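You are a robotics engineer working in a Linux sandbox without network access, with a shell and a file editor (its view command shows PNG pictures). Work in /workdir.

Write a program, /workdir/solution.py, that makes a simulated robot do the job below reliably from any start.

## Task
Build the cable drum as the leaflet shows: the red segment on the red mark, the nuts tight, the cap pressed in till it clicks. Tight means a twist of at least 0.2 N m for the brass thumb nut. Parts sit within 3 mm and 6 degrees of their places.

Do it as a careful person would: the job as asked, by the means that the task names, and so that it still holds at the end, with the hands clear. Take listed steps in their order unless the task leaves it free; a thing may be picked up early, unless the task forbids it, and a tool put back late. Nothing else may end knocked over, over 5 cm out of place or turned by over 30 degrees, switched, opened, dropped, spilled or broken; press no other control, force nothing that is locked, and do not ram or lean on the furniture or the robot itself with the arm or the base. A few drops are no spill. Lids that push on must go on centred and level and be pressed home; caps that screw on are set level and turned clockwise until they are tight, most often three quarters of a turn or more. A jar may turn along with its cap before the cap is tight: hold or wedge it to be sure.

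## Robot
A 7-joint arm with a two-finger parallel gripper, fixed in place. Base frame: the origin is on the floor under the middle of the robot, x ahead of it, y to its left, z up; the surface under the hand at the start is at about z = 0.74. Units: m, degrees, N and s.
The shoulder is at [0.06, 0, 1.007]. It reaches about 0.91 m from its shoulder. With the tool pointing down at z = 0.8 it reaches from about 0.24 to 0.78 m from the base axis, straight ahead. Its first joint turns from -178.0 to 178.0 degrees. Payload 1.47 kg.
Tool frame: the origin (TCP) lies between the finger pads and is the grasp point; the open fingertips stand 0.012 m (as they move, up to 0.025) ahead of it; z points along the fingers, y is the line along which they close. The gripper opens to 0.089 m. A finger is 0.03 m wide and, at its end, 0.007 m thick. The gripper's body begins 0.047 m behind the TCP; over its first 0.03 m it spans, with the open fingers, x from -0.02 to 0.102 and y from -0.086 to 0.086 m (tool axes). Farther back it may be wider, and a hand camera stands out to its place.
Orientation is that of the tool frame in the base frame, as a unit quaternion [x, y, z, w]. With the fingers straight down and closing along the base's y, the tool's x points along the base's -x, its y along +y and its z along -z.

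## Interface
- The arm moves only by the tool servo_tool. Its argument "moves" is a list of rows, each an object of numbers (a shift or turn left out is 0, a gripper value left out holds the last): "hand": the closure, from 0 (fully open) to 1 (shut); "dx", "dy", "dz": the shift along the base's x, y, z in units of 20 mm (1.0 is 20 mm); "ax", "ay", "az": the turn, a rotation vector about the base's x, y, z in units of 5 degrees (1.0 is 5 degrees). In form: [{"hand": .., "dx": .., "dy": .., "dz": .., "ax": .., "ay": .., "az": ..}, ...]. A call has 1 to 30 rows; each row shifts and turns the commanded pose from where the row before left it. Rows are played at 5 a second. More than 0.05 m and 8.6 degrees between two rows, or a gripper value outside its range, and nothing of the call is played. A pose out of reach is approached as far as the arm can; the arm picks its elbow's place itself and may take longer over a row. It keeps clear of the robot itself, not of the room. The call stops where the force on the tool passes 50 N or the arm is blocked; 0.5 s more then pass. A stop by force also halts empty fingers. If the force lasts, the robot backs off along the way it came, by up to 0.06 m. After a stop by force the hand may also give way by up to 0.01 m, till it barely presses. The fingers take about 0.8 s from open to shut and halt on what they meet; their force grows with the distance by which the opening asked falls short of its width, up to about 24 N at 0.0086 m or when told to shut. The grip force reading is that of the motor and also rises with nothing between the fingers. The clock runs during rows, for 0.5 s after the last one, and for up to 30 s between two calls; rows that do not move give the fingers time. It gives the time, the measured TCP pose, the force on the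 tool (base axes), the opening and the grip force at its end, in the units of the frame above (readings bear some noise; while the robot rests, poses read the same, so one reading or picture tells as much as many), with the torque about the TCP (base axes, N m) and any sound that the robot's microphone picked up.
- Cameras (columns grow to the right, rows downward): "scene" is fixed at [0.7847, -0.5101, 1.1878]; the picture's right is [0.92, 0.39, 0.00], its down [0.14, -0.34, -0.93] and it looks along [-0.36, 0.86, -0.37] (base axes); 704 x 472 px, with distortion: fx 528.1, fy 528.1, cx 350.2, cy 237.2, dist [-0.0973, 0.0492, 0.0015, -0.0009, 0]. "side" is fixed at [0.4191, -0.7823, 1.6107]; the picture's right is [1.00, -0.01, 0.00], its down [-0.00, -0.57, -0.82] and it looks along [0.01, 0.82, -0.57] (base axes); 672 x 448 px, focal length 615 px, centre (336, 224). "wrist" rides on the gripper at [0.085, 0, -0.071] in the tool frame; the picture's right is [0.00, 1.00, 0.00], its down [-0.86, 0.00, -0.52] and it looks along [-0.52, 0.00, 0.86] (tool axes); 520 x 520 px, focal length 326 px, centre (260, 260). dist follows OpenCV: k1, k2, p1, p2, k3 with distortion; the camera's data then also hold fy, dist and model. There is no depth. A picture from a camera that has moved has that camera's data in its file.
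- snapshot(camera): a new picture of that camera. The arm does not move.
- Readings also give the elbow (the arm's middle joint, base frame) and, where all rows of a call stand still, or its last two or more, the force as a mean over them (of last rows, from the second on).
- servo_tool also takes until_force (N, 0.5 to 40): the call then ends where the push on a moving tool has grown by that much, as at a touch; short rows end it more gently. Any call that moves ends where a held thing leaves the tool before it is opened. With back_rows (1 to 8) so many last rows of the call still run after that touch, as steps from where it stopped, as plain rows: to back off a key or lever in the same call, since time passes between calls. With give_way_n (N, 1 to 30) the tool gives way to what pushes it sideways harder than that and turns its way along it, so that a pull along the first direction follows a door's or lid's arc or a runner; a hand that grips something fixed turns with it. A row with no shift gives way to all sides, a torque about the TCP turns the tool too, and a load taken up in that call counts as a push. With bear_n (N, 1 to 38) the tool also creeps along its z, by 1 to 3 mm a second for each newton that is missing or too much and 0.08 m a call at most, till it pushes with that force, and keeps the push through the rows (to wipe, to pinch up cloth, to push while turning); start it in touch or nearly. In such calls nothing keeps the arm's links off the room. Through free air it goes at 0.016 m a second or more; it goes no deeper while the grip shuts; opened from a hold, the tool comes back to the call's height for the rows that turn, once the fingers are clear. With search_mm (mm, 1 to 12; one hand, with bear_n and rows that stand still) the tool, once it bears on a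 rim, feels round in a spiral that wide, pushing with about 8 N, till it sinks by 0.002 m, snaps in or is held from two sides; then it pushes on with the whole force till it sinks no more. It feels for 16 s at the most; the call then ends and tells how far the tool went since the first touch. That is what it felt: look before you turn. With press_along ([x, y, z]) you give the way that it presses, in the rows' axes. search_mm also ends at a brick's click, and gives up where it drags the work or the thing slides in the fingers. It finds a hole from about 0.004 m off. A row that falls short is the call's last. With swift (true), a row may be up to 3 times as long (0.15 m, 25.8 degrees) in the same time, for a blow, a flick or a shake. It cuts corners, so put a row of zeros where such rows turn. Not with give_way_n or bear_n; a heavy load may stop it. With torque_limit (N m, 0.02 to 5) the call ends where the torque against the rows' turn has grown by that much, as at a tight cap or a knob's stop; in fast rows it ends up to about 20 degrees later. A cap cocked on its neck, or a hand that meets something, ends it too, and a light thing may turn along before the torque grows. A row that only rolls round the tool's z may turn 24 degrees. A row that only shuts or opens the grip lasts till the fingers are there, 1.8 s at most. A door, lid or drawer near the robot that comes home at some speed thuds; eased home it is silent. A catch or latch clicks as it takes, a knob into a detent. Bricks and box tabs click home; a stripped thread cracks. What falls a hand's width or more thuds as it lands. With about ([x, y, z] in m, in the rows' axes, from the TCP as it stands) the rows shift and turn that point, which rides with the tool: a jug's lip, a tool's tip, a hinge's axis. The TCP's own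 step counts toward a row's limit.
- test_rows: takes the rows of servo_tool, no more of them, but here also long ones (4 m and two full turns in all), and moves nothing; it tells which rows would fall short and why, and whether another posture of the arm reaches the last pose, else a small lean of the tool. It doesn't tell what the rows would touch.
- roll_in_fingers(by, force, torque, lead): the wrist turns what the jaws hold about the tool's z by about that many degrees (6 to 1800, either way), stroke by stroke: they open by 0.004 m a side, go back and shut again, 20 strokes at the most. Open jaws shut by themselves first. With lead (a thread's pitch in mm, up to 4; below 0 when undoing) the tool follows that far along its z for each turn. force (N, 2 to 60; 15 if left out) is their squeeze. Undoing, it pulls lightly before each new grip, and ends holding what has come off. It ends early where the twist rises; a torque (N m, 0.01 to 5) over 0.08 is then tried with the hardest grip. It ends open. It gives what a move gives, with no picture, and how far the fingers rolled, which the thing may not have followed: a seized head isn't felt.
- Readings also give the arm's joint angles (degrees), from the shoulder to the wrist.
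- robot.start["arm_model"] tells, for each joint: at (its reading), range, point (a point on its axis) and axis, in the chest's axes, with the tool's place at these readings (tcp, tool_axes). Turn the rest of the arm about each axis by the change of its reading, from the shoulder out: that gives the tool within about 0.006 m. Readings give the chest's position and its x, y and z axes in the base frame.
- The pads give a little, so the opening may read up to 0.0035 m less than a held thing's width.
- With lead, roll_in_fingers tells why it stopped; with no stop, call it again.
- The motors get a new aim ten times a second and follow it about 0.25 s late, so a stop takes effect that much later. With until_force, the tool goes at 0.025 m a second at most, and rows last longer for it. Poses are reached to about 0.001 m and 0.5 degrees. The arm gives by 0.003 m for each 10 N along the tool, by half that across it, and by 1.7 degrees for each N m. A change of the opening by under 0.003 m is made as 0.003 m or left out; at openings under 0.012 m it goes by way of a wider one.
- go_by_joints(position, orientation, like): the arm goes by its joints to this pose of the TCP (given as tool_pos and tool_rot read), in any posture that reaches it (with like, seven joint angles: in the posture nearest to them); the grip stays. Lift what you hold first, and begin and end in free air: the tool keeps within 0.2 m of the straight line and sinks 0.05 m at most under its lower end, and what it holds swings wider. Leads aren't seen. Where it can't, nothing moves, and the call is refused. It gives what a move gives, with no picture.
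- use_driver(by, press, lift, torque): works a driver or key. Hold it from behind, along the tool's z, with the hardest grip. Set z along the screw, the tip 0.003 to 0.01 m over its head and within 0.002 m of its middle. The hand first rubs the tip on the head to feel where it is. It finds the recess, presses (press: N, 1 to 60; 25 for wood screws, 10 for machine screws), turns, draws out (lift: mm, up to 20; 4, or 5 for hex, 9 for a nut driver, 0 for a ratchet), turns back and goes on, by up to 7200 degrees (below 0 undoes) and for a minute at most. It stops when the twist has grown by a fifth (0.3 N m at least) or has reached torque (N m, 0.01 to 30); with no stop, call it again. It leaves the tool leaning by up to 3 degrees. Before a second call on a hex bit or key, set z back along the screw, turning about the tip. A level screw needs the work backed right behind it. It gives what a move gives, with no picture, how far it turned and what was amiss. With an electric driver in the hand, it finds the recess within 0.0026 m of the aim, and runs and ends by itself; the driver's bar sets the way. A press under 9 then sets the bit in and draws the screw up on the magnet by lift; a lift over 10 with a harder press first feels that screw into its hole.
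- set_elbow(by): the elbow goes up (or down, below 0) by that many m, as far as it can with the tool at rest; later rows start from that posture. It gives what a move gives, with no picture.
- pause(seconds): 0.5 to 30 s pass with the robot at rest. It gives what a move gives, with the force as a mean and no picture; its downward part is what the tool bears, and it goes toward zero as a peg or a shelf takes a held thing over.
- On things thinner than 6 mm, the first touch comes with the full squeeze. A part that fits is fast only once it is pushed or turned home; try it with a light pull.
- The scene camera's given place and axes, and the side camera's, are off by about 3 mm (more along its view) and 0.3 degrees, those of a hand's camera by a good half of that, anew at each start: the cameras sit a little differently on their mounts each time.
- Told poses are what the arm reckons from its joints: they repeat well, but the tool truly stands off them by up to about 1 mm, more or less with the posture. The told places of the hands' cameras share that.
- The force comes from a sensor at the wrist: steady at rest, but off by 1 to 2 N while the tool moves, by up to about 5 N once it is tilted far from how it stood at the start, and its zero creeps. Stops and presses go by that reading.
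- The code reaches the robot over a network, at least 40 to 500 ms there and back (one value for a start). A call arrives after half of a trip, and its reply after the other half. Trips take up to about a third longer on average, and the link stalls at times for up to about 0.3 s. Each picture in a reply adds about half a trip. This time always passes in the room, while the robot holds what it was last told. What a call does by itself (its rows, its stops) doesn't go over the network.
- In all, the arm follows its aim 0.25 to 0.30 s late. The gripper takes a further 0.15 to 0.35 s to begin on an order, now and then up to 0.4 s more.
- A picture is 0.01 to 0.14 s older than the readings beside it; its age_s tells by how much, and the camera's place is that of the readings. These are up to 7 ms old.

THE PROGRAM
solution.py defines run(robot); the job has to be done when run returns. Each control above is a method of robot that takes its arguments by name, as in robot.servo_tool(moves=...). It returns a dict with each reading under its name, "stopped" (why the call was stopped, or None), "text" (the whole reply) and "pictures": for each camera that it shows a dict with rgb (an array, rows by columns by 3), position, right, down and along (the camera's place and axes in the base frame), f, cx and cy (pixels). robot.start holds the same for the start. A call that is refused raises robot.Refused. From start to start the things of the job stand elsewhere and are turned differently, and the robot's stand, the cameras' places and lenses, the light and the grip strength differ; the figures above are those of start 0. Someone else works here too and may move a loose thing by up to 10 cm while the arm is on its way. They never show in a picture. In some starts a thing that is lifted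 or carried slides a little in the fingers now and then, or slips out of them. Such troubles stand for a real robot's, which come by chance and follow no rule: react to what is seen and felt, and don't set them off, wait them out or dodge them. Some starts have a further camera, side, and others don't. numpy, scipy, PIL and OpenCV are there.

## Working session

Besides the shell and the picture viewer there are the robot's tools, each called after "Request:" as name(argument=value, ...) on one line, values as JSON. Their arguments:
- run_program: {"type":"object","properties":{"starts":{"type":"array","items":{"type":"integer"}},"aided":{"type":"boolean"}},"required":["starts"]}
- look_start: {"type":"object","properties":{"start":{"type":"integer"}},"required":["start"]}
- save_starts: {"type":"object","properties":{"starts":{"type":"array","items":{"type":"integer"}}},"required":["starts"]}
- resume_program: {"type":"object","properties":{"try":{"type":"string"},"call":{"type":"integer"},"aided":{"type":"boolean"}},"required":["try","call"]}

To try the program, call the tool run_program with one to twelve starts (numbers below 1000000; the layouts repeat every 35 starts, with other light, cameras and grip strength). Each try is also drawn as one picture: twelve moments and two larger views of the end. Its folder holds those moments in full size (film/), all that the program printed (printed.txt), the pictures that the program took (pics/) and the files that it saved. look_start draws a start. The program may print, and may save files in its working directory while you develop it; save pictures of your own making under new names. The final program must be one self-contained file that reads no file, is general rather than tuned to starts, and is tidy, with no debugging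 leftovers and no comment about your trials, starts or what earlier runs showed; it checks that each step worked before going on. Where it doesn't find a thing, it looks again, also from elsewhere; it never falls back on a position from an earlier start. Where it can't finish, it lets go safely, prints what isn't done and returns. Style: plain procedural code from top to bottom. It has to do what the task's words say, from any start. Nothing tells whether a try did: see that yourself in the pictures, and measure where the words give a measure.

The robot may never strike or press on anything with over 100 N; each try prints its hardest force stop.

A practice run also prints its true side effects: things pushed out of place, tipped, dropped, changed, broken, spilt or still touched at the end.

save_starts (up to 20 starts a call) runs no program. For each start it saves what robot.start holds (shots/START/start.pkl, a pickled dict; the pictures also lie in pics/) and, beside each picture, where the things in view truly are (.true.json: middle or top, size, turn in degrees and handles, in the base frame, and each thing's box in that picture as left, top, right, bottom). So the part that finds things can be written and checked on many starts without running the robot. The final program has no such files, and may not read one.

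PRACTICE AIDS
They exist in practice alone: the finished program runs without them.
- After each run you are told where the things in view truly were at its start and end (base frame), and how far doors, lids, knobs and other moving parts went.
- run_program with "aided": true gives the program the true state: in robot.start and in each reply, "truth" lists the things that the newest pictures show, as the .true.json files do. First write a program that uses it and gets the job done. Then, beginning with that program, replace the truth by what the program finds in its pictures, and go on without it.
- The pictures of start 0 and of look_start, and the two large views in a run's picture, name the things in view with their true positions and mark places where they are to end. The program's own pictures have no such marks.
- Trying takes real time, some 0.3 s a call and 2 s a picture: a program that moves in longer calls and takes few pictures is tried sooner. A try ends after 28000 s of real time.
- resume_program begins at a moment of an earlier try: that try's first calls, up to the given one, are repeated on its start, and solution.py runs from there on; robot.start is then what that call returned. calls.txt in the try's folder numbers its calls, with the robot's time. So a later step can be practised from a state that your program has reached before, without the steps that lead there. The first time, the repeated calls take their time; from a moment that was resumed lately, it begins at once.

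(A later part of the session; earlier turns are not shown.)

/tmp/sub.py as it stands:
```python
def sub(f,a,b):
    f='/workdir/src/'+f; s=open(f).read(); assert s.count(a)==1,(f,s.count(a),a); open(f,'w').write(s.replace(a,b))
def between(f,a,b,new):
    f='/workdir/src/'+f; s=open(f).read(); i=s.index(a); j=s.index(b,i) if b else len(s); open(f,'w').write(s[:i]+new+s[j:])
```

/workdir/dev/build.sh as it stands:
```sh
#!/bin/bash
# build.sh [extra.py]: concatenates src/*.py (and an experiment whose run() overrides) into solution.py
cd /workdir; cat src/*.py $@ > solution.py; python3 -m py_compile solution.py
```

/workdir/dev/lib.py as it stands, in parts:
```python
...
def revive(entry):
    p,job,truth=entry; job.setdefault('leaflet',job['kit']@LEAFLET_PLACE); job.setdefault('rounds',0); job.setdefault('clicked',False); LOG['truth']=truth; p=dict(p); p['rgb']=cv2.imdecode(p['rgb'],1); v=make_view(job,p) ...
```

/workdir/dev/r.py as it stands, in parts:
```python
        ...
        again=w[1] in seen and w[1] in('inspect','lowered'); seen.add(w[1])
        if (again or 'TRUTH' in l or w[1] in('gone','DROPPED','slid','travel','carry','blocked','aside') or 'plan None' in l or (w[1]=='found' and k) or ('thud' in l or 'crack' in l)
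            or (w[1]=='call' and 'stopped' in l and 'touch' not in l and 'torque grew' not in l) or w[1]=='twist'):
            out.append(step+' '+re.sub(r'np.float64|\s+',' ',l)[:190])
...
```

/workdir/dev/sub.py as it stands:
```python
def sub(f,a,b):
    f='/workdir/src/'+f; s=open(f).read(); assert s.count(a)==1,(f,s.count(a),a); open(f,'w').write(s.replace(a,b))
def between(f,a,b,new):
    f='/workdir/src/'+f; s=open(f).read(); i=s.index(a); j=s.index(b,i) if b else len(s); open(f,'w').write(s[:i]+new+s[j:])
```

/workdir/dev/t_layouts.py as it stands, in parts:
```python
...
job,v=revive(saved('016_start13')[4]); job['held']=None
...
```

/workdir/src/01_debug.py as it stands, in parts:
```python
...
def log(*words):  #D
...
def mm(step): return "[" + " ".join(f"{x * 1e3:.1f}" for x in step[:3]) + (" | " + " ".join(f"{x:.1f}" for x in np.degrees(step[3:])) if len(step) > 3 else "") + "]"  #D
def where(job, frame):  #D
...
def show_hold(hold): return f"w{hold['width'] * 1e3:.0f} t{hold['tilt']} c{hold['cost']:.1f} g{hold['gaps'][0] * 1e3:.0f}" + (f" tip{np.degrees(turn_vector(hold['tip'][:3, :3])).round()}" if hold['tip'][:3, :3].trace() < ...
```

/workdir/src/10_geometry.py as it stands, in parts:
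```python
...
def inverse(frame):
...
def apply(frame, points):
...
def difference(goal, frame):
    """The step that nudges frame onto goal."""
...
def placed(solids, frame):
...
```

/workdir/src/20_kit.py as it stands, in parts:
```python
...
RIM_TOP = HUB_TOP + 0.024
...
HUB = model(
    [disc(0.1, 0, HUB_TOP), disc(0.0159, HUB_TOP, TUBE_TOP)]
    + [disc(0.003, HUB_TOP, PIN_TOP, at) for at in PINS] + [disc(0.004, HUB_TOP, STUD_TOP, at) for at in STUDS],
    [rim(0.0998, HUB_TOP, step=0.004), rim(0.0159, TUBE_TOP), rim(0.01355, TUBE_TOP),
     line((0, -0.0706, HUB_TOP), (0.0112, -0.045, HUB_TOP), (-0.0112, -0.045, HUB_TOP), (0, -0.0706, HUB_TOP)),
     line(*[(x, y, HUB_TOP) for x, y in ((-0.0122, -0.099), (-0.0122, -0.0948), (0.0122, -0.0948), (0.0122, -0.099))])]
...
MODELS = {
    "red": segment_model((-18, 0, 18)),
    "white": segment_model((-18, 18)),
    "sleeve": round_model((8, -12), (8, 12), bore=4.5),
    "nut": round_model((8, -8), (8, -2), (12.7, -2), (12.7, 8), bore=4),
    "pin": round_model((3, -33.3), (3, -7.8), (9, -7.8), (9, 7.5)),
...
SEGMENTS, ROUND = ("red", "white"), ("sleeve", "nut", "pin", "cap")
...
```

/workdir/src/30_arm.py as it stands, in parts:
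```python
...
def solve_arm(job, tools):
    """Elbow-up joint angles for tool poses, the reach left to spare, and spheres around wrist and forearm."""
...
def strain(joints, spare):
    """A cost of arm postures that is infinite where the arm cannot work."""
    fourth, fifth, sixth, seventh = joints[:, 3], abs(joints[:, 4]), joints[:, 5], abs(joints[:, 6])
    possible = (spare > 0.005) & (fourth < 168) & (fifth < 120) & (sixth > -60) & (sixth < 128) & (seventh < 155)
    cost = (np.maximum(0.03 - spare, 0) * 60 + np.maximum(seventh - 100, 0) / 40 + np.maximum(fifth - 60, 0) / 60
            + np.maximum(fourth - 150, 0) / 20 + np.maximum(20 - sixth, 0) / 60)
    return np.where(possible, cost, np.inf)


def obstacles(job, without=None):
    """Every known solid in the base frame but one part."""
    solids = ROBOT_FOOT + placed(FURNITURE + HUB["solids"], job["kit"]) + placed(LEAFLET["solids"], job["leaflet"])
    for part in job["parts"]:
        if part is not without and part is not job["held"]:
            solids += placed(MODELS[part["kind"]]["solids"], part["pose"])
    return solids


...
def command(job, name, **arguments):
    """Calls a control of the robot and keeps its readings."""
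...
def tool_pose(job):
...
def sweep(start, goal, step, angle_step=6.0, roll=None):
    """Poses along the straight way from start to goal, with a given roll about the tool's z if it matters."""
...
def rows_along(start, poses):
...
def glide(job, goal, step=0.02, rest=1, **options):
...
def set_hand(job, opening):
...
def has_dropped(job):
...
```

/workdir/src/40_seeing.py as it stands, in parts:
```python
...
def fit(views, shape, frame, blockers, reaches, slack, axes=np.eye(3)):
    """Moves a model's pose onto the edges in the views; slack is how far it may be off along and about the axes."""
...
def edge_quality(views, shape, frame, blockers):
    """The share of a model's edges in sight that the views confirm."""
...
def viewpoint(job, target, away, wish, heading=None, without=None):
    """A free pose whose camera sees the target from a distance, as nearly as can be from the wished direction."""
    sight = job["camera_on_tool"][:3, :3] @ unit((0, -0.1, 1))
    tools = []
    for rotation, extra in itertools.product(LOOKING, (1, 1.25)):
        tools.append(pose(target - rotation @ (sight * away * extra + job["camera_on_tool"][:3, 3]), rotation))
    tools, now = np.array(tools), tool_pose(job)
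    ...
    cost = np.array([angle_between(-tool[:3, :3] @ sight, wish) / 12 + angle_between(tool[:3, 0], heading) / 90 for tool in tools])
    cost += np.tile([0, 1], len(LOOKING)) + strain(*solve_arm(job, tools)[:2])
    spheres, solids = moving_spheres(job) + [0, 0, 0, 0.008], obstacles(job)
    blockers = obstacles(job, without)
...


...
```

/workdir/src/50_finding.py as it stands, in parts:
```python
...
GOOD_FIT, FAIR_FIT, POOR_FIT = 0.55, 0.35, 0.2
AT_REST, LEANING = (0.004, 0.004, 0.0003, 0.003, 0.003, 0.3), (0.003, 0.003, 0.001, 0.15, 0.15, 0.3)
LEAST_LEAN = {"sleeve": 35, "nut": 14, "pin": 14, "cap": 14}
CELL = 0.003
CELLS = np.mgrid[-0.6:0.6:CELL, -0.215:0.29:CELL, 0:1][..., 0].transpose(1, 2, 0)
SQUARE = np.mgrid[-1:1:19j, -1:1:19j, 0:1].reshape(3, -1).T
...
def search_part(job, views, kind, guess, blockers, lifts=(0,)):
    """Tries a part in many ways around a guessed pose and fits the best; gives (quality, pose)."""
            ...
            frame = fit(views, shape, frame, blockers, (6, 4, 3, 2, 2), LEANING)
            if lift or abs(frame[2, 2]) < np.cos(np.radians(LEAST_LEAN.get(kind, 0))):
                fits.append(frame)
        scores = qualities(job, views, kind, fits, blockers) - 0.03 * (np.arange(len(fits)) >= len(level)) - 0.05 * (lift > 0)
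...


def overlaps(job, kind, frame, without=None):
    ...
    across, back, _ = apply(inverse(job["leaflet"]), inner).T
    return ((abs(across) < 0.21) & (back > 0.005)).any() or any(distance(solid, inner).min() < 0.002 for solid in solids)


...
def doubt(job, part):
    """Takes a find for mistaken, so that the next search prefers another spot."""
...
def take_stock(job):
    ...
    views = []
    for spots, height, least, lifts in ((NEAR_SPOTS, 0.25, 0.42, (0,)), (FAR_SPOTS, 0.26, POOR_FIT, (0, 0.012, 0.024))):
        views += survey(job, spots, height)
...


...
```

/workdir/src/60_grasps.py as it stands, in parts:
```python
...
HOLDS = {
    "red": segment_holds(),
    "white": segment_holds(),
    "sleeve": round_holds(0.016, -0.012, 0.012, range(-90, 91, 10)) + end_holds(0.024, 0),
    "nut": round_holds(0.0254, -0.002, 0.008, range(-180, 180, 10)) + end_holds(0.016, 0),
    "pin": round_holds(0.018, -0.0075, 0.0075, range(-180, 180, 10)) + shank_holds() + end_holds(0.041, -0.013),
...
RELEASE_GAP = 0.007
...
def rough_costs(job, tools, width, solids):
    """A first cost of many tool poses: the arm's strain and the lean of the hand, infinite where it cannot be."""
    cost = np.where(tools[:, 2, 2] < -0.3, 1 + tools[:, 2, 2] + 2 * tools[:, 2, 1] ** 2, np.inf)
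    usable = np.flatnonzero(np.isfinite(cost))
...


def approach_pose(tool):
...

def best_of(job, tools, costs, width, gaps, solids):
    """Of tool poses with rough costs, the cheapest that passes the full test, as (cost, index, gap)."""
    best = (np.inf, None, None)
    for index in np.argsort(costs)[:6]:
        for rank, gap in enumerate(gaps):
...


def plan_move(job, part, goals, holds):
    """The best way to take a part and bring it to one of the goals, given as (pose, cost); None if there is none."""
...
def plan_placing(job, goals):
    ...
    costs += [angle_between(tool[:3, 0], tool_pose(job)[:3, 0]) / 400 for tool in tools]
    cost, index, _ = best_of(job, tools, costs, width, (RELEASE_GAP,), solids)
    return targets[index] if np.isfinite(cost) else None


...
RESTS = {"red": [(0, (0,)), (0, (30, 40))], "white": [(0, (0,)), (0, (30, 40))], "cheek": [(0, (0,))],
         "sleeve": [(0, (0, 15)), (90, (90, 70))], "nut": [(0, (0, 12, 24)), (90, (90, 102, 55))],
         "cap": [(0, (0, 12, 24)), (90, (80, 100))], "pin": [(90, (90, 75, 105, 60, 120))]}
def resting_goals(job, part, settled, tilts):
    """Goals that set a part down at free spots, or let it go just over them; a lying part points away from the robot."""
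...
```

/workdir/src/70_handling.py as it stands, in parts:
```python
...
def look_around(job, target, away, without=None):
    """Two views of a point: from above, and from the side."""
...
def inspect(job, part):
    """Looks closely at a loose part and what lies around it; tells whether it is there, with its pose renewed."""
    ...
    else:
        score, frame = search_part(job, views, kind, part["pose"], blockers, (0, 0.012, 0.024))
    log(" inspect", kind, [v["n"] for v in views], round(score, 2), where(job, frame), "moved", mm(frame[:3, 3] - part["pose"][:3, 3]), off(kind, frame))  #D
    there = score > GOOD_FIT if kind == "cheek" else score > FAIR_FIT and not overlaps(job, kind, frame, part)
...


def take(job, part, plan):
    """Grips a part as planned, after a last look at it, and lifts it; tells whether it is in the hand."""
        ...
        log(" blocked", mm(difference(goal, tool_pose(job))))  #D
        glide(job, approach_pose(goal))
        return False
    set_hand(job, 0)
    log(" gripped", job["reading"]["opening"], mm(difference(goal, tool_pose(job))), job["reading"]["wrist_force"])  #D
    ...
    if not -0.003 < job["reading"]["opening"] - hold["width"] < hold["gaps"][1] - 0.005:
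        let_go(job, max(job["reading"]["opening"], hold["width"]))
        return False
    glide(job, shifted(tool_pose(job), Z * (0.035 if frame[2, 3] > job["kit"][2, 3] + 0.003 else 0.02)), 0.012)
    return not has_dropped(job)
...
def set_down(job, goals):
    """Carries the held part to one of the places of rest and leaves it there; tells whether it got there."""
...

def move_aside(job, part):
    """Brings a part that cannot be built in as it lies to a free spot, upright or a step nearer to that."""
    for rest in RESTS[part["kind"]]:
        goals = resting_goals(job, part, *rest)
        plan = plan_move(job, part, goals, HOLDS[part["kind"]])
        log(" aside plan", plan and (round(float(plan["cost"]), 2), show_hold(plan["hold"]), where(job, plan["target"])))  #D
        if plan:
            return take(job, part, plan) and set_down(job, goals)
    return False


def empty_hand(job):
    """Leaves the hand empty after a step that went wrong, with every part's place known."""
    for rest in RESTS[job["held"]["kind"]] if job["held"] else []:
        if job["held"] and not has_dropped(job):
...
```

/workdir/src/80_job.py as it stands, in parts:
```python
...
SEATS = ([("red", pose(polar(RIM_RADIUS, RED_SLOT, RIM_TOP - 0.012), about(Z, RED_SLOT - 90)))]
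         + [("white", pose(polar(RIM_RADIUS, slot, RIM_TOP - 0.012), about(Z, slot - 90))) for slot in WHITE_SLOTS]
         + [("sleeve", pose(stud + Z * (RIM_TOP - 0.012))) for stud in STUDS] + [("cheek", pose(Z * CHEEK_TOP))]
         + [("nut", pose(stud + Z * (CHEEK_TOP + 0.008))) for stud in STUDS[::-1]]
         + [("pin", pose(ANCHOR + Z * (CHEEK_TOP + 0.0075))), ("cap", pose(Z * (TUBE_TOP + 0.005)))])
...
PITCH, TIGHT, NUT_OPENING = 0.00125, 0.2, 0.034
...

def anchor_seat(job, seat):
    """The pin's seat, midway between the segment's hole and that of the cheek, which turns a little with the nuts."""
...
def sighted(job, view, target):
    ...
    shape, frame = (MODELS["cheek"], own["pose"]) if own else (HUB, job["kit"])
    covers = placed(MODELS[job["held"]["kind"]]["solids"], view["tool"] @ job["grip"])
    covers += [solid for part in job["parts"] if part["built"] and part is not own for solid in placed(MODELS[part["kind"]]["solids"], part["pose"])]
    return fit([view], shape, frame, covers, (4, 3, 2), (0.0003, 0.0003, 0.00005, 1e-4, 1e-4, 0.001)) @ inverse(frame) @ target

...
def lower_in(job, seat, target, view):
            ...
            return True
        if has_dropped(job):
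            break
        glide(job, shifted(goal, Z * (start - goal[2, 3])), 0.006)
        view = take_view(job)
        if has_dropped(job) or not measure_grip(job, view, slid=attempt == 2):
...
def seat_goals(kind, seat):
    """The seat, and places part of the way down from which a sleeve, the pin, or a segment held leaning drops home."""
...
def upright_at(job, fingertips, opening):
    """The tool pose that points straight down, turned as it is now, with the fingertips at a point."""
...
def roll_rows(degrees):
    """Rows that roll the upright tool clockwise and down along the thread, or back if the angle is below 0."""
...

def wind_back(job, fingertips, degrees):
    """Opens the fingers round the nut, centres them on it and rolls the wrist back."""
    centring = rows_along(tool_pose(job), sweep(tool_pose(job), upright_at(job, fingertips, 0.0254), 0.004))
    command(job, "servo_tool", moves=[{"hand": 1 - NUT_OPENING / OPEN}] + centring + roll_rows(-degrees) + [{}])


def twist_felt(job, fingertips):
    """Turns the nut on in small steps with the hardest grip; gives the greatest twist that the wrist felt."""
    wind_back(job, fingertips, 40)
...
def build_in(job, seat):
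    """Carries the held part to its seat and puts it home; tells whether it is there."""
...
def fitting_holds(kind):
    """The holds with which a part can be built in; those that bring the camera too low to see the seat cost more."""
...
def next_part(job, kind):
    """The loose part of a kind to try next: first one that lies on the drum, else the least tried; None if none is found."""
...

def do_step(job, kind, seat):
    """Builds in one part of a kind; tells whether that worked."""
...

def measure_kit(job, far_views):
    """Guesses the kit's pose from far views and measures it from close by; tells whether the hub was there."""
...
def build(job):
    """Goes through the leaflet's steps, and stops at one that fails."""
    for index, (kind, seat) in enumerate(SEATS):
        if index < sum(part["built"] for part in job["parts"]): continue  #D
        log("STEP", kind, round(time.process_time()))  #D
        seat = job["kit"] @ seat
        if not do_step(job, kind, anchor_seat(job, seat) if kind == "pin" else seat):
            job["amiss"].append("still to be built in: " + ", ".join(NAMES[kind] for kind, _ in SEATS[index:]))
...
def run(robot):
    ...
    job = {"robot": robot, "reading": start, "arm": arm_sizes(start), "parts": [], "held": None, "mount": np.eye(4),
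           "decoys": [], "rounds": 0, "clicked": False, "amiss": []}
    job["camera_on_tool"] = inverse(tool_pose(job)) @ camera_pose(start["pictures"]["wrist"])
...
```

View /workdir/runs/021_start8/film.png

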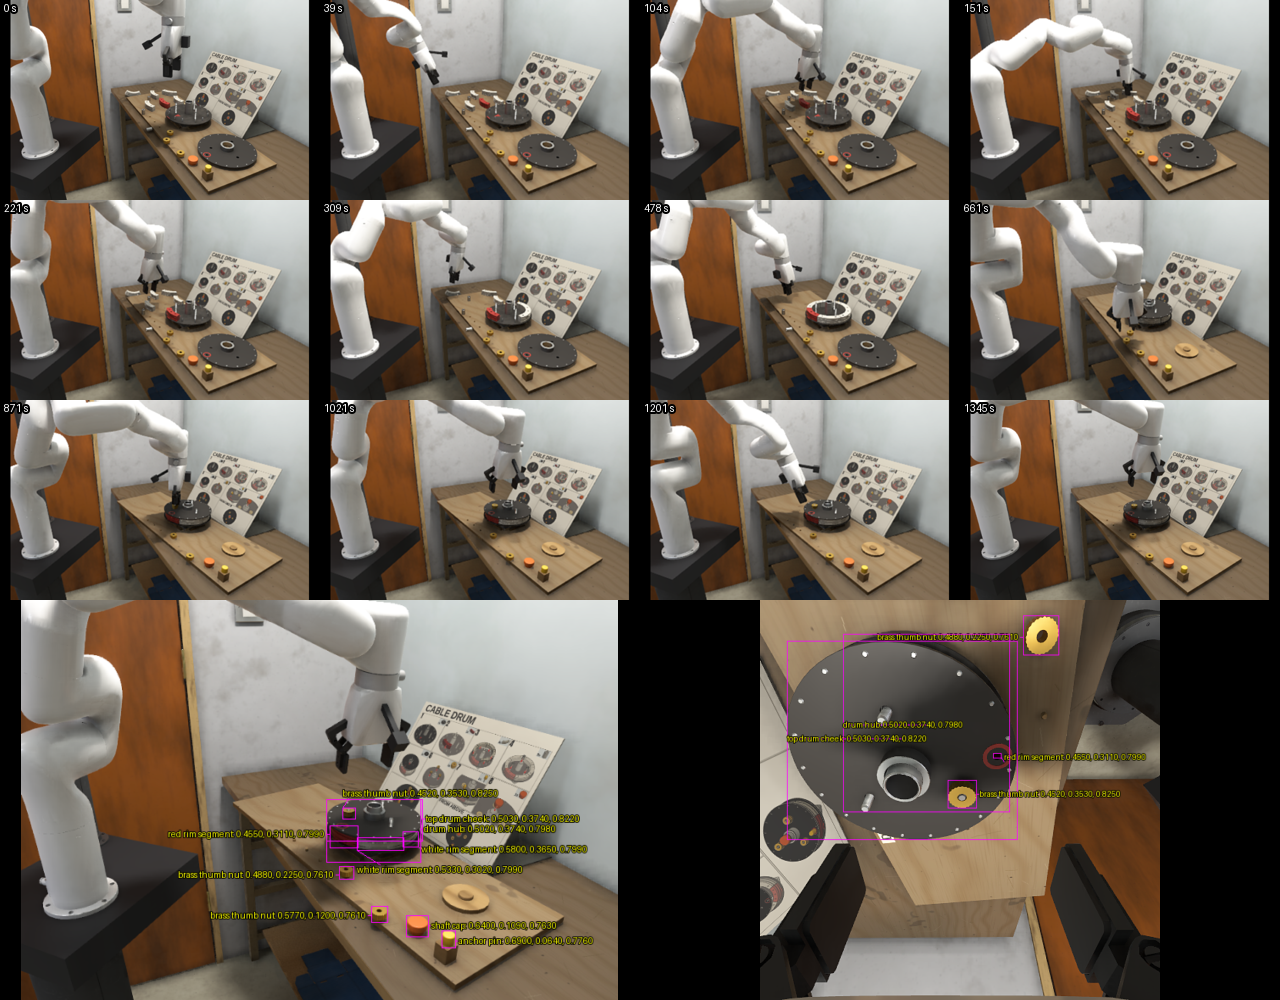

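```bash
cd /workdir; awk '$1>=456 && $1<=480' runs/021_start30/log.txt | grep -v seed | cut -c1-330; echo; grep -E "aside plan \(|inspect white|travel|last look" runs/021_start30/log.txt | awk '$1>560' | cut -c1-150 | head -20; python3 dev/v.py 021_start30 56 57 42 44 -s 330
```

```text
456  inspect white [56, 57] 0.54 [-275.1 -194.1 -1.9] tilt 90 yaw -8 moved [0.1 0.1 -1.1] 
456  plan None
456  aside plan (12.47, 'w24 t-7 c8.7 g16 tip[25.  0.  0.]', '[-192.0 -47.0 12.0] tilt 0 yaw 45')
468       call 178   F [0.2, 0.3, -0.2] {'out of reach, approached as far as the arm can': "row 18 (row 18: the arm would meet the robot's body; short by 0.002 m and 3.0 degrees)"}
468    travel failed True [-14.2 -8.0 -56.6 | -10.5 -25.3 13.2] [77.1, -1.3, 38.3, 150.9, -72.3, 50.0, 81.9] [127.  21.   0. 144. -78.  66.  78.]
472       call 179   F [0.4, 0.1, -0.9] {'out of reach, approached as far as the arm can': "row 7 (row 7: the arm would meet the robot's body; short by 0.02 m and 0.0 degrees)"}
474       call 180   F [0.4, 0.2, -0.9] {'out of reach, approached as far as the arm can': "row 2 (row 2: the arm would meet the robot's body; short by 0.022 m and 4.0 degrees)"}
474    travel failed True [-14.0 -7.4 -174.6 | -10.7 -25.2 13.2] [169.3, -28.3, -45.0, 147.1, -70.8, 79.4, 68.1] [127.  21.   0. 144. -78.  66.  78.]
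475       call 181   F [0.3, 0.1, -0.8] {'out of reach, approached as far as the arm can': "row 1 (row 1: the arm would meet the robot's body; short by 0.02 m and 0.0 degrees)"}
477       call 182   F [0.4, 0.2, -0.8] {'out of reach, approached as far as the arm can': "row 2 (row 2: the arm would meet the robot's body; short by 0.022 m and 4.0 degrees)"}
477    travel failed True [-14.0 -7.4 -174.6 | -10.7 -25.2 13.2] [169.3, -28.3, -45.0, 147.1, -70.8, 79.4, 68.1] [127.  21.   0. 144. -78.  66.  78.]

564  inspect white [69, 70] 0.55 [-275.3 -194.3 -1.7] tilt 91 yaw -8 moved [-0.3 0.1 0.0] 
564  aside plan (12.38, 'w24 t7 c8.7 g16 tip[25. -0. -0.]', '[-192.0 -47.0 12.0] tilt 0 yaw -135')
578    travel failed True [-14.1 -6.5 -55.8 | -36.8 -40.1 32.9] [95.7, -0.9, 20.3, 151.1, -73.4, 51.2, -60.9] [ 127.   20.    0.  144.  -78.   66. -10
583    travel failed True [-14.3 -6.8 -164.4 | -36.2 -40.1 32.9] [171.8, -28.0, -47.7, 147.7, -72.1, 79.3, -74.5] [ 127.   20.    0.  144.  -78.   66.
585    travel failed True [-14.3 -6.8 -164.4 | -36.2 -40.1 32.9] [171.8, -28.0, -47.7, 147.7, -72.1, 79.3, -74.5] [ 127.   20.    0.  144.  -78.   66.
603  inspect white [71, 72] 0.55 [-275.2 -194.2 -1.6] tilt 90 yaw -8 moved [0.1 -0.0 0.1] 
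603  aside plan (12.44, 'w24 t-7 c8.7 g16 tip[25.  0.  0.]', '[-192.0 -47.0 12.0] tilt 0 yaw 45')
616    travel failed True [-13.8 -7.4 -56.4 | -10.5 -25.0 12.7] [85.5, -1.2, 30.2, 151.1, -73.0, 50.4, 82.4] [127.  21.   0. 144. -78.  66.  78.]
621    travel failed True [-13.5 -7.6 -165.5 | -10.6 -25.1 12.8] [166.8, -25.9, -43.5, 147.8, -70.6, 76.4, 68.7] [127.  21.   0. 144. -78.  66.  78.]
624    travel failed True [-13.5 -7.6 -165.5 | -10.6 -25.0 12.7] [166.8, -25.9, -43.5, 147.8, -70.6, 76.4, 68.7] [127.  21.   0. 144. -78.  66.  78.]
696  inspect white [84, 85] 0.25 [-64.3 120.7 9.0] tilt 77 yaw -0 moved [21.2 -17.3 -2.4] TRUTH [17.6 -74.7 41.5] tilt 0 vs 77
866  inspect white [108, 109] 0.54 [-275.1 -194.3 -2.0] tilt 90 yaw -8 moved [-0.1 -0.4 -0.9] 
866  aside plan (12.4, 'w24 t-7 c8.7 g16 tip[25.  0.  0.]', '[-192.0 -47.0 12.0] tilt 0 yaw 45')
879    travel failed True [-14.0 -7.9 -55.3 | -10.2 -24.1 12.5] [96.7, -0.3, 19.5, 150.7, -73.3, 51.6, 82.4] [127.  21.   0. 144. -78.  66.  78.]
884    travel failed True [-13.8 -7.6 -165.0 | -10.2 -24.2 12.7] [167.5, -25.5, -44.1, 147.7, -70.7, 76.8, 68.5] [127.  21.   0. 144. -78.  66.  78.]
886    travel failed True [-13.8 -7.6 -165.0 | -10.2 -24.2 12.7] [167.5, -25.5, -44.1, 147.7, -70.7, 76.8, 68.5] [127.  21.   0. 144. -78.  66.  78.]
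1175  inspect white [154, 155] 0.27 [119.0 117.3 7.2] tilt 90 yaw 180 moved [10.7 -5.3 -16.6] TRUTH [-90.5 -19.3 43.4] tilt 0 vs 90
1216    travel failed True [-7.8 9.1 -0.8 | 0.2 0.1 -1.6] [134.0, 23.1, -50.9, 130.0, 14.9, 0.9, 14.4] [ 79.  16.   0. 122. -64.  13.  79.]
1497  inspect white [200, 201] 0.26 [188.5 122.2 31.7] tilt 109 yaw -1 moved [9.6 -5.3 20.4] TRUTH [-144.3 25.5 18.7] tilt 0 vs 109
```

View /workdir/view/a.png

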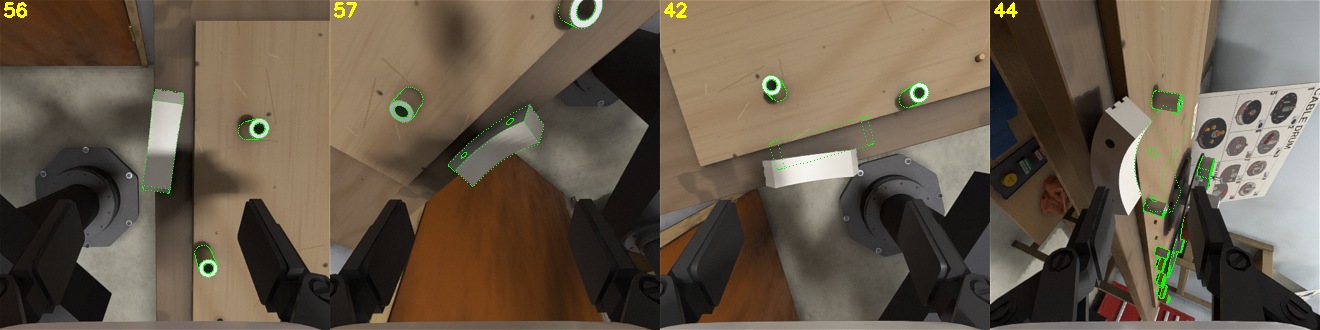

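```bash
cd /workdir && N=60 python3 dev/r.py 021 18 19 25 | awk '/^==/{n=0} {n++} n>22||n==1' | cut -c1-175; echo; awk '$1>=270 && $1<=300' runs/021_start25/log.txt | grep -v seed| cut -c1-200;  awk '$1>=1054 && $1<=1094' runs/021_start5/log.txt | grep -v seed| cut -c1-200
```

```text
== 18 The drum is built. t 1173
12:nut 799 plan None
12:nut 799 aside plan (1.45, 'w25 t-60 c0.3 g16', '[-324.0 -131.0 9.5] tilt 12 yaw -135')
12:nut 843 inspect nut [103, 104] 0.66 [-165.2 -161.1 8.2] tilt 0 yaw 45 moved [-0.7 0.6 -0.0] 
12:nut 867 lowered [0.1 0.0 14.9 | 0.3 0.0 0.0] [-0.7, 0.2, -0.5]
12:nut 871 lowered [-1.0 0.4 5.2 | -0.3 -0.1 -0.0] [0.2, -0.2, 1.0]
12:nut 956 twist 0.25 24.8
13:nut 990 grip 113 0.65 [0.2 -0.3 -0.0 | 0.0 -0.2 -0.0] TRUTH [1.1 -0.4 -1.2] tilt 6 vs 0
13:nut 994 lowered [-0.4 0.5 5.7 | 0.1 -0.3 0.0] [-0.3, 0.8, 0.7]
13:nut 1070 twist 0.29 24.2
15:cap 1173 seated [126] 0.68 [0.1 0.1 0.1 | -0.0 0.0 0.0] TRUTH [0.3 1.6 2.2] tilt 0 vs 0
== 19 The drum is built. t 1315
11:nut 753 slid 99 0.67 [1.8 0.3 -2.4 | -0.1 -3.2 0.4] TRUTH [-2.0 0.2 3.0] tilt 12 vs 9
11:nut 756 call 320 F [0.8, -0.1, 0.0] {'stopped': 'row 8: the held thing left the tool'}
11:nut 756 travel failed True [-43.0 30.6 -34.3 | -6.6 2.1 20.1] [48.9, 48.7, 26.2, 73.6, -24.6, 102.8, -1.2] [ 76. 54. 0. 67. -17. 102. -21.]
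11:nut 756 carry failed False
11:nut 756 DROPPED [-274.8 -120.2 80.4] tilt 140 yaw 123
11:nut 767 found nut 0.65 [-239.4 -75.3 8.1] tilt 180 yaw 45 
11:nut 780 inspect nut [102, 103] 0.68 [125.2 -137.9 8.2] tilt 0 yaw 45 moved [-0.3 0.3 -0.2] 
11:nut 884 twist 0.25 28.2
12:nut 1012 twist 0.3 27.9
13:nut 1028 plan None
13:nut 1028 aside plan None
13:nut 1028 aside plan (5.18, 'w25 t-170 c0.8 g16', '[-408.0 -143.0 1.1] tilt 102 yaw 65')
13:nut 1070 inspect nut [116, 117] 0.47 [-417.0 -160.5 5.8] tilt 5 yaw 46 moved [-18.7 -6.2 4.6] TRUTH [-1.1 -1.0 -11.3] tilt 0 vs 5
13:nut 1080 last look 118 0.26 [-1.0 -0.1 0.0 | 0.0 -0.0 -0.0] TRUTH [-1.1 -0.9 -11.3] tilt 0 vs 5
13:nut 1098 inspect nut [119, 120] 0.66 [-417.2 -162.8 -4.9] tilt 0 yaw 45 moved [-1.3 -1.2 -10.7] 
13:nut 1201 twist 0.27 27.6
15:cap 1299 lowered [-0.2 -0.1 2.2 | -0.0 -0.0 -0.0] [0.9, 0.2, -0.2]
== 25 The drum is built. t 1174
14:pin 1085 grip 105 0.67 [-0.1 0.0 0.0 | -0.0 -0.1 0.0] TRUTH [0.1 0.5 1.5] tilt 6 vs 0
14:pin 1089 lowered [0.6 0.9 13.2 | -0.2 -0.4 -0.0] [0.0, 1.8, 1.0]
14:pin 1092 lowered [-0.7 0.3 13.2 | -0.2 -0.4 -0.0] [0.2, 1.8, 0.5]
14:pin 1095 lowered [1.2 -0.9 13.2 | -0.2 -0.4 -0.0] [0.3, 1.7, 0.9]
14:pin 1096 grip 106 0.62 [-0.0 0.4 0.0 | -0.0 -0.0 0.1] TRUTH [0.5 -0.1 0.6] tilt 7 vs 0
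14:pin 1100 lowered [0.5 0.0 12.9 | -0.2 -0.3 0.0] [0.3, 1.8, 0.7]
14:pin 1103 lowered [-0.7 1.3 12.6 | -0.4 0.1 -0.0] [0.4, 2.1, 1.0]
14:pin 1106 lowered [1.5 -1.4 13.1 | -0.0 -0.0 0.1] [0.3, 1.9, 0.9]
14:pin 1110 lowered [-1.2 1.6 -0.2 | 0.1 -0.0 -0.3] [1.0, 1.7, 2.4]

280  inspect white [42, 43] 0.77 [-389.8 37.1 11.3] tilt 19 yaw -117 moved [0.0 0.1 1.2] 
280  plan None
280  aside plan (2.65, 'w24 t25 c0.8 g16', '[-192.0 -95.0 12.0] tilt 0 yaw -135')
287  last look 44 0.79 [-0.2 0.2 -0.0 | -0.0 -0.0 0.1] 
293  gripped 0.0244 [0.7 0.2 0.9 | 0.4 -0.0 -0.3] [-1.1, -0.2, -0.2]
294   carry failed True
294   carry failed True
298   grip 45 0.36 [-0.3 -0.8 -0.0 | 0.0 0.0 -0.1] 
298   slid 45 0.73 [-0.6 0.5 1.0 | 0.4 0.3 -3.0] 
1054  inspect pin [99, 100] 0.58 [249.7 -110.9 9.6] tilt 96 yaw 77 moved [-2.1 0.2 0.5] TRUTH [0.6 0.1 -0.6] tilt 91 vs 96
1054  plan None
1054  aside plan (2.93, 'w6 t-110 c2.0 g16', '[-180.0 -119.0 9.0] tilt 90 yaw -159')
1071  last look 101 0.69 [-0.6 0.8 -0.0 | -0.0 -0.0 -0.3] TRUTH [0.6 0.0 -0.6] tilt 91 vs 96
1078       call 418   F [-0.6, -0.4, 0.9] {'stopped': 'row 1: the held thing left the tool'}
1078  gripped 0.0 [-0.6 -0.5 -0.8 | 0.1 0.0 -0.4] [-0.6, -0.4, 0.9]
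1094  inspect pin [102, 103] 0.6 [253.8 -111.5 10.2] tilt 89 yaw 83 moved [2.3 -4.7 0.6] 
1094  plan None
1094  aside plan (2.95, 'w6 t-90 c2.0 g16', '[-180.0 -119.0 9.0] tilt 90 yaw -159')
```

```bash
cd /workdir && cat > /tmp/e.py <<'E'
exec(open('/workdir/dev/sub.py').read())
between('80_job.py','def wind_back','def twist_felt','''def wind_back(job, fingertips, degrees):
    """Opens the fingers round the nut, centres them on it once the arm is free of load, and rolls the wrist back."""
    set_hand(job, NUT_OPENING)
    centring = rows_along(tool_pose(job), sweep(tool_pose(job), upright_at(job, fingertips, 0.0254), 0.004))
    command(job, "servo_tool", moves=centring + roll_rows(-degrees) + [{}])


''')
# shunned poses
sub('30_arm.py','''        if has_dropped(job):
            break
    return False''','''        if has_dropped(job):
            return False
    job["shunned"].append(goal)
    return False''')
sub('30_arm.py','np.maximum(fourth - 150, 0) / 20','np.maximum(fourth - 135, 0) / 10')
sub('30_arm.py','def obstacles(job','''def shunning(job, tools):
    """A cost of tool poses that are like those at which something went wrong before."""
    return sum(4 * ((norm(tools[:, :3, 3] - other[:3, 3], axis=1) < 0.06) & (tools[:, :3, 2] @ other[:3, 2] > 0.93) & (tools[:, :3, 0] @ other[:3, 0] > 0.8))
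               for other in job["shunned"])


def obstacles(job''')
sub('40_seeing.py','strain(*solve_arm(job, tools)[:2])\n','strain(*solve_arm(job, tools)[:2]) + shunning(job, tools)\n')
sub('60_grasps.py','2 * tools[:, 2, 1] ** 2, np.inf)','2 * tools[:, 2, 1] ** 2 + shunning(job, tools), np.inf)')
sub('70_handling.py','''        glide(job, approach_pose(goal))
        return False''','''        glide(job, approach_pose(goal))
        job["shunned"].append(goal)
        return False''')
sub('70_handling.py','''hold["width"]))
        return False''','''hold["width"]))
        job["shunned"].append(goal)
        return False''')
sub('80_job.py','"decoys": [], ','"decoys": [], "shunned": [], ')
between('70_handling.py','def move_aside','def empty_hand','''def move_aside(job, part):
    """Brings a part that cannot be built in as it lies to a free spot, upright or a step nearer to that."""
    best = (np.inf, None, None)
    for rank, rest in enumerate(RESTS[part["kind"]]):
        goals = resting_goals(job, part, *rest)
        plan = plan_move(job, part, goals, HOLDS[part["kind"]]) if best[0] > 4 * rank + 1 else None
        log(" aside plan", plan and (round(float(plan["cost"]), 2), show_hold(plan["hold"]), where(job, plan["target"])))  #D
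        if plan and plan["cost"] + 4 * rank < best[0]:
            best = (plan["cost"] + 4 * rank, plan, goals)
    _, plan, goals = best
    return plan is not None and take(job, part, plan) and set_down(job, goals)


''')
# more candidates when placing
sub('60_grasps.py','def best_of(job, tools, costs, width, gaps, solids):','def best_of(job, tools, costs, width, gaps, solids, count=6):')
sub('60_grasps.py','np.argsort(costs)[:6]:','np.argsort(costs)[:count]:')
sub('60_grasps.py','''best_of(job, tools, costs, width, (RELEASE_GAP,), solids)
    return targets''','''best_of(job, tools, costs, width, (RELEASE_GAP,), solids, 60)
    return targets''')
# level priors
sub('50_finding.py','''LEAST_LEAN = {"sleeve": 35, "nut": 14, "pin": 14, "cap": 14}''','''LIKELY_LEANS = {"sleeve": (35, 81), "nut": (14, 90), "pin": (14, 81), "cap": (14, 90)}''')
sub('50_finding.py','''            if lift or abs(frame[2, 2]) < np.cos(np.radians(LEAST_LEAN.get(kind, 0))):
''','''            least, most = LIKELY_LEANS.get(kind, (0, 90))
            if lift or not level or least <= np.degrees(np.arccos(min(abs(frame[2, 2]), 1))) <= most:
''')
sub('50_finding.py','(back > 0.005)).any()','(back > (-0.006 if kind in SEGMENTS else 0.005))).any()')
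sub('70_handling.py','''        score, frame = search_part(job, views, kind, part["pose"], blockers, (0, 0.012, 0.024))
''','''        score, frame = search_part(job, views, kind, part["pose"], blockers, LIFTS)
        if score < GOOD_FIT and norm((frame - part["pose"])[:2, 3]) > 0.006:
            score, frame = max((score, frame), search_part(job, views, kind, frame, blockers, LIFTS), key=lambda entry: entry[0])
''')
sub('50_finding.py','POOR_FIT, (0, 0.012, 0.024))','POOR_FIT, LIFTS)')
sub('50_finding.py','CELL = 0.003\n','LIFTS = (0, 0.012, 0.024)\nCELL = 0.003\n')
# following the board
sub('80_job.py','''    covers = placed(MODELS[job["held"]["kind"]]["solids"], view["tool"] @ job["grip"])
    covers += [solid for part in job["parts"] if part["built"] and part is not own for solid in placed(MODELS[part["kind"]]["solids"], part["pose"])]
''','''    covers = built_solids(job, own) + placed(MODELS[job["held"]["kind"]]["solids"], view["tool"] @ job["grip"])
''')
sub('80_job.py','def anchor_seat','''def built_solids(job, without=None):
    return [solid for part in job["parts"] if part["built"] and part is not without for solid in placed(MODELS[part["kind"]]["solids"], part["pose"])]


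def follow_drum(job):
    """Measures the drum anew, in case the board has been pushed."""
    views, covers = look_around(job, apply(job["kit"], Z * RIM_TOP), 0.24), built_solids(job)
    if not views:
        return
    frame = fit(views, HUB, job["kit"], covers, (14, 10, 7, 5, 3, 2), (0.01, 0.01, 1e-5, 1e-5, 1e-5, 0.1))
    log(" drum", mm(difference(frame, job["kit"])), edge_quality(views, HUB, frame, covers), edge_quality(views, HUB, job["kit"], covers))  #D
    if edge_quality(views, HUB, frame, covers) > edge_quality(views, HUB, job["kit"], covers) + 0.1:
        for part in job["parts"]:
            part["pose"] = frame @ inverse(job["kit"]) @ part["pose"] if part["built"] else part["pose"]
        job["kit"] = frame


def anchor_seat''')
between('80_job.py','def do_step','def measure_kit','''def do_step(job, kind, place):
    """Builds in one part of a kind at its place in the kit; tells whether that worked."""
    for _ in range(12):
        seat = anchor_seat(job, job["kit"] @ place) if kind == "pin" else job["kit"] @ place
        part = next_part(job, kind)
        if part is None:
            break
        part["tries"] += 1
        if not inspect(job, part):
            continue
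        plan = plan_move(job, part, seat_goals(kind, seat), fitting_holds(kind))
        log(" plan", plan and (round(float(plan["cost"]), 2), show_hold(plan["hold"]), where(job, plan["target"] @ plan["hold"]["tool"])))  #D
        taken = plan is not None and take(job, part, plan)
        if taken and build_in(job, seat):
            return True
        if not plan and move_aside(job, part):
            part["tries"] -= 0.7
        elif not plan and not job["held"] and not part["sure"]:
            doubt(job, part)
        missed = taken and not has_dropped(job)
        empty_hand(job)
        if missed:
            follow_drum(job)
    return False


''')
sub('80_job.py','''    for index, (kind, seat) in enumerate(SEATS):''','''    for index, (kind, place) in enumerate(SEATS):''')
sub('80_job.py','''        seat = job["kit"] @ seat
        if not do_step(job, kind, anchor_seat(job, seat) if kind == "pin" else seat):''','''        if not do_step(job, kind, place):''')
E
python3 /tmp/e.py && dev/build.sh && sed -i "s/job.setdefault('rounds',0);/job.setdefault('rounds',0); job.setdefault('shunned',[]); job.setdefault('amiss',[]);/" dev/lib.py && cat dev/t_layouts.py | head -50
```

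```text
# plans every layout offline from approximate true poses: t_layouts.py starts...
exec(open('/workdir/dev/lib.py').read())
from truth import truth
job,v=revive(saved('016_start13')[4]); job['held']=None
def mid(kind): P=MODELS[kind]['edges'][:,:3]; return (P.min(0)+P.max(0))/2
def true_pose(kind,t,rng):
    best=None
    for d in range(0,360,5) if t['tilt']>2 else [0]:
        R=about(polar(1,d),t['tilt']); x=np.linalg.solve(np.c_[R[:,0],R[:,1],-polar(1,t['yaw']),][[0,1,2]][:, :3]+1e-9*np.eye(3),Z*0) if 0 else None
        n=R[:,2]; h=polar(1,t['yaw']+(178 if kind in SEGMENTS else 0))
        if abs(n[2])>.05: x=unit(h-Z*(h@n)/n[2])
        elif abs(h@n)<.05: x=unit(h-n*(h@n))
        else: continue
        R=np.c_[x,np.cross(n,x),n]; f=pose(np.array(t['centre'])-R@mid(kind)-Z*.0005,R); P=apply(f,MODELS[kind]['edges'][:,:3])
        D=[distance(s,P).min() for s in placed([BOARD,TABLE,PIN_BLOCK],job['kit'])]; c=-min(min(D),0)+min(abs(x) for x in D)*.3+rng.uniform(0,.0007)
        if best is None or c<best[0]: best=(c,f)
    return best[1]
def rest(kind,p,R):
    p=p.copy(); hull=MODELS[kind]['edges'][:,:3]@R.T
    p[2]=(ground_height(job,p+hull)-hull[:,2]).max(); return pose(p,R)
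def setup(s):
    T=truth(s); rng=np.random.default_rng(s); st=pickle.load(open(f'/workdir/shots/{s}/start.pkl','rb'))
    ch=[t for t in T if t['name']=='top drum cheek'][0]; job['kit']=pose(np.r_[ch['centre'][:2],.7528]-B45@[.255,0,0],B45)
    job['reading']=st; job['arm']=arm_sizes(st); job['mount']=np.eye(4)
    job['leaflet']=find_leaflet(job,[make_view(job,p) for p in st['pictures'].values()])
    job['parts']=[dict(kind=KIND[t['name']],pose=true_pose(KIND[t['name']],t,rng),built=False,tries=0) for t in T if t['name'] in KIND and t is not ch]
    job['parts'].append(dict(kind='cheek',pose=job['kit']@CHEEK_REST@pose(rotation=about(Z,ch['yaw']+45)),built=False,tries=0))
def simulate(s):
    setup(s); out=[]
    for kind,seat in SEATS:
        seat=job['kit']@seat; seq=[]
        for attempt in range(8):
            loose=[p for p in job['parts'] if p['kind']==kind and not p['built']]
            if not loose: break
            part=min(loose,key=lambda p:p['tries']); part['tries']+=1
            plan=plan_move(job,part,seat_goals(kind,seat),fitting_holds(kind))
            if plan: part['pose'],part['built']=seat,True; seq.append(f"{plan['cost']:.0f}"); break
            for r in RESTS[kind]:
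                plan=plan_move(job,part,resting_goals(job,part,*r),HOLDS[kind])
                if plan: break
            if not plan: seq.append('STUCK'+where(job,part['pose'])); continue
            T=plan['target']; a=T[:3,2]; t=angle_between(a,Z); seq.append(f"a{t:.0f}({plan['cost']:.0f} {show_hold(plan['hold'])})"); part['tries']-=.7
            part['pose']=rest(kind,T[:3,3],swing(a,Z if r[0]==0 else unit(a*[1,1,0]))@T[:3,:3])
        else: part['pose'],part['built']=seat,True; seq=sorted(set(seq))+['FAIL']
        if len(seq)>1: out.append(kind+':'+','.join(seq))
    print(s,' '.join(out),flush=True)
if __name__=='__main__':
    for s in map(int,sys.argv[1:]): simulate(s)
```

```bash
cd /workdir && nproc && cat > /tmp/e.py <<'E'
exec(open('/workdir/dev/sub.py').read())
between('70_handling.py','def move_aside','def empty_hand','''def move_aside(job, part):
    """Brings a part that cannot be built in as it lies to a free spot; tells whether it got there."""
    plan, goals = plan_aside(job, part)
    return plan is not None and take(job, part, plan) and set_down(job, goals)


''')
s=open('/workdir/src/60_grasps.py').read()
open('/workdir/src/60_grasps.py','w').write(s+'''

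def plan_aside(job, part):
    """The best way to lay a part down elsewhere, upright or a step nearer to that, with the goals that it chose from."""
    best = (np.inf, None, None)
    for rank, rest in enumerate(RESTS[part["kind"]]):
        goals = resting_goals(job, part, *rest)
        plan = plan_move(job, part, goals, HOLDS[part["kind"]]) if best[0] > 4 * rank + 1 else None
        if plan: log(" aside plan", (round(float(plan["cost"]), 2), show_hold(plan["hold"]), where(job, plan["target"])))  #D
        if plan and plan["cost"] + 4 * rank < best[0]:
            best = (plan["cost"] + 4 * rank, plan, goals)
    return best[1:]
''')
f='/workdir/dev/t_layouts.py'; s=open(f).read()
s=s.replace('''            for r in RESTS[kind]:
                plan=plan_move(job,part,resting_goals(job,part,*r),HOLDS[kind])
                if plan: break
''','''            plan,_=plan_aside(job,part)
''').replace("Z if r[0]==0 else","Z if t<45 or t>135 and kind in SEGMENTS else")
open(f,'w').write(s)
E
python3 /tmp/e.py && dev/build.sh && time (for k in 0 1 2; do OMP_NUM_THREADS=1 python3 dev/t_layouts.py $(seq $k 3 34) > /tmp/lay$k.txt 2>&1 & done; wait); sort -n /tmp/lay?.txt | cut -c1-260
```

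```text
2
0 
1 nut:a24(5 w25 t-80 c0.2 g16),0
2 nut:a24(5 w25 t60 c0.4 g16),0
3 sleeve:a90(6 w16 t-90 c0.0 g16),6
4 white:a0(3 w24 t38 c1.8 g16),0
5 nut:a0(1 w25 t-10 c0.6 g16),0 pin:a90(3 w6 t-90 c2.0 g16),8
6 
7 white:a0(4 w24 t38 c2.2 g16),0 nut:a90(1 w25 t90 c0.1 g16),a0(0 w25 t10 c0.1 g16),a24(2 w25 t50 c0.4 g16),0
8 white:a40(5 w24 t0 c1.3 g16),0
9 
10 
11 nut:a90(1 w25 t-90 c0.4 g16),0 nut:a24(5 w25 t-70 c0.2 g16),0
12 
13 
14 sleeve:a15(9 w16 t-80 c0.7 g16),0 nut:a24(5 w25 t60 c0.5 g16),a24(8 w25 t-90 c0.2 g16),3
15 white:a0(2 w24 t25 c1.3 g16),0
16 white:a0(12 w24 t-15 c10.4 g19 tip[32.  0.  0.]),1 nut:a90(1 w25 t90 c0.1 g16),0 nut:a24(2 w25 t50 c0.4 g16),0
17 white:a0(15 w24 t38 c12.7 g48 tip[  0.   0. -18.]),1 nut:a102(5 w25 t130 c0.9 g16),0 nut:a24(4 w25 t80 c0.2 g16),1
18 white:a40(13 w24 t0 c8.2 g16 tip[-18.   0.   0.]),0 nut:a24(2 w25 t-70 c0.3 g16),0
19 white:a40(5 w24 t0 c1.3 g16),0 nut:a12(4 w25 t-50 c0.4 g16),0
20 white:a0(4 w24 t25 c2.6 g16),0 nut:a12(2 w25 t-60 c0.3 g16),0
21 nut:a90(2 w25 t70 c0.3 g16),0 nut:a24(2 w25 t-70 c0.2 g16),1
22 
23 nut:a24(4 w25 t-90 c0.2 g16),0 nut:a24(2 w25 t-70 c0.3 g16),0
24 
25 white:a0(3 w24 t25 c1.8 g16),5
26 nut:a90(2 w25 t90 c0.3 g16),a0(2 w25 t-40 c0.6 g16),a24(3 w25 t-70 c0.2 g16),0
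27 pin:a120(4 w18 t-160 c0.9 g16),8
28 sleeve:a90(6 w24 t0 c2.0 g16),6
29 white:a0(8 w24 t0 c7.1 g16 tip[18.  0.  0.]),0
30 white:a40(8 w24 t-15 c1.9 g16),0
31 sleeve:a90(6 w24 t0 c1.9 g16),1
32 sleeve:a90(2 w16 t70 c0.3 g16),6
33 white:a0(2 w24 t25 c1.3 g16),0
34 nut:a24(8 w25 t-70 c0.3 g16),a12(4 w25 t-50 c0.4 g16),0
real	3m42.868s
user	6m53.946s
sys	0m8.411s
```

```bash
cd /workdir; sed -i "s/or w\[1\]=='twist')/or w[1]=='drum' or (w[1]=='twist' and float(w[2])<.22))/; s/if (again or 'TRUTH' in l or/if (again or ('TRUTH' in l and w[1] in('inspect','grip') and 'cheek' not in step and max(abs(float(x)) for x in l.split('TRUTH [')[1].split(']')[0].split())>3.5) or/" dev/r.py
```

```text
(no output)
```

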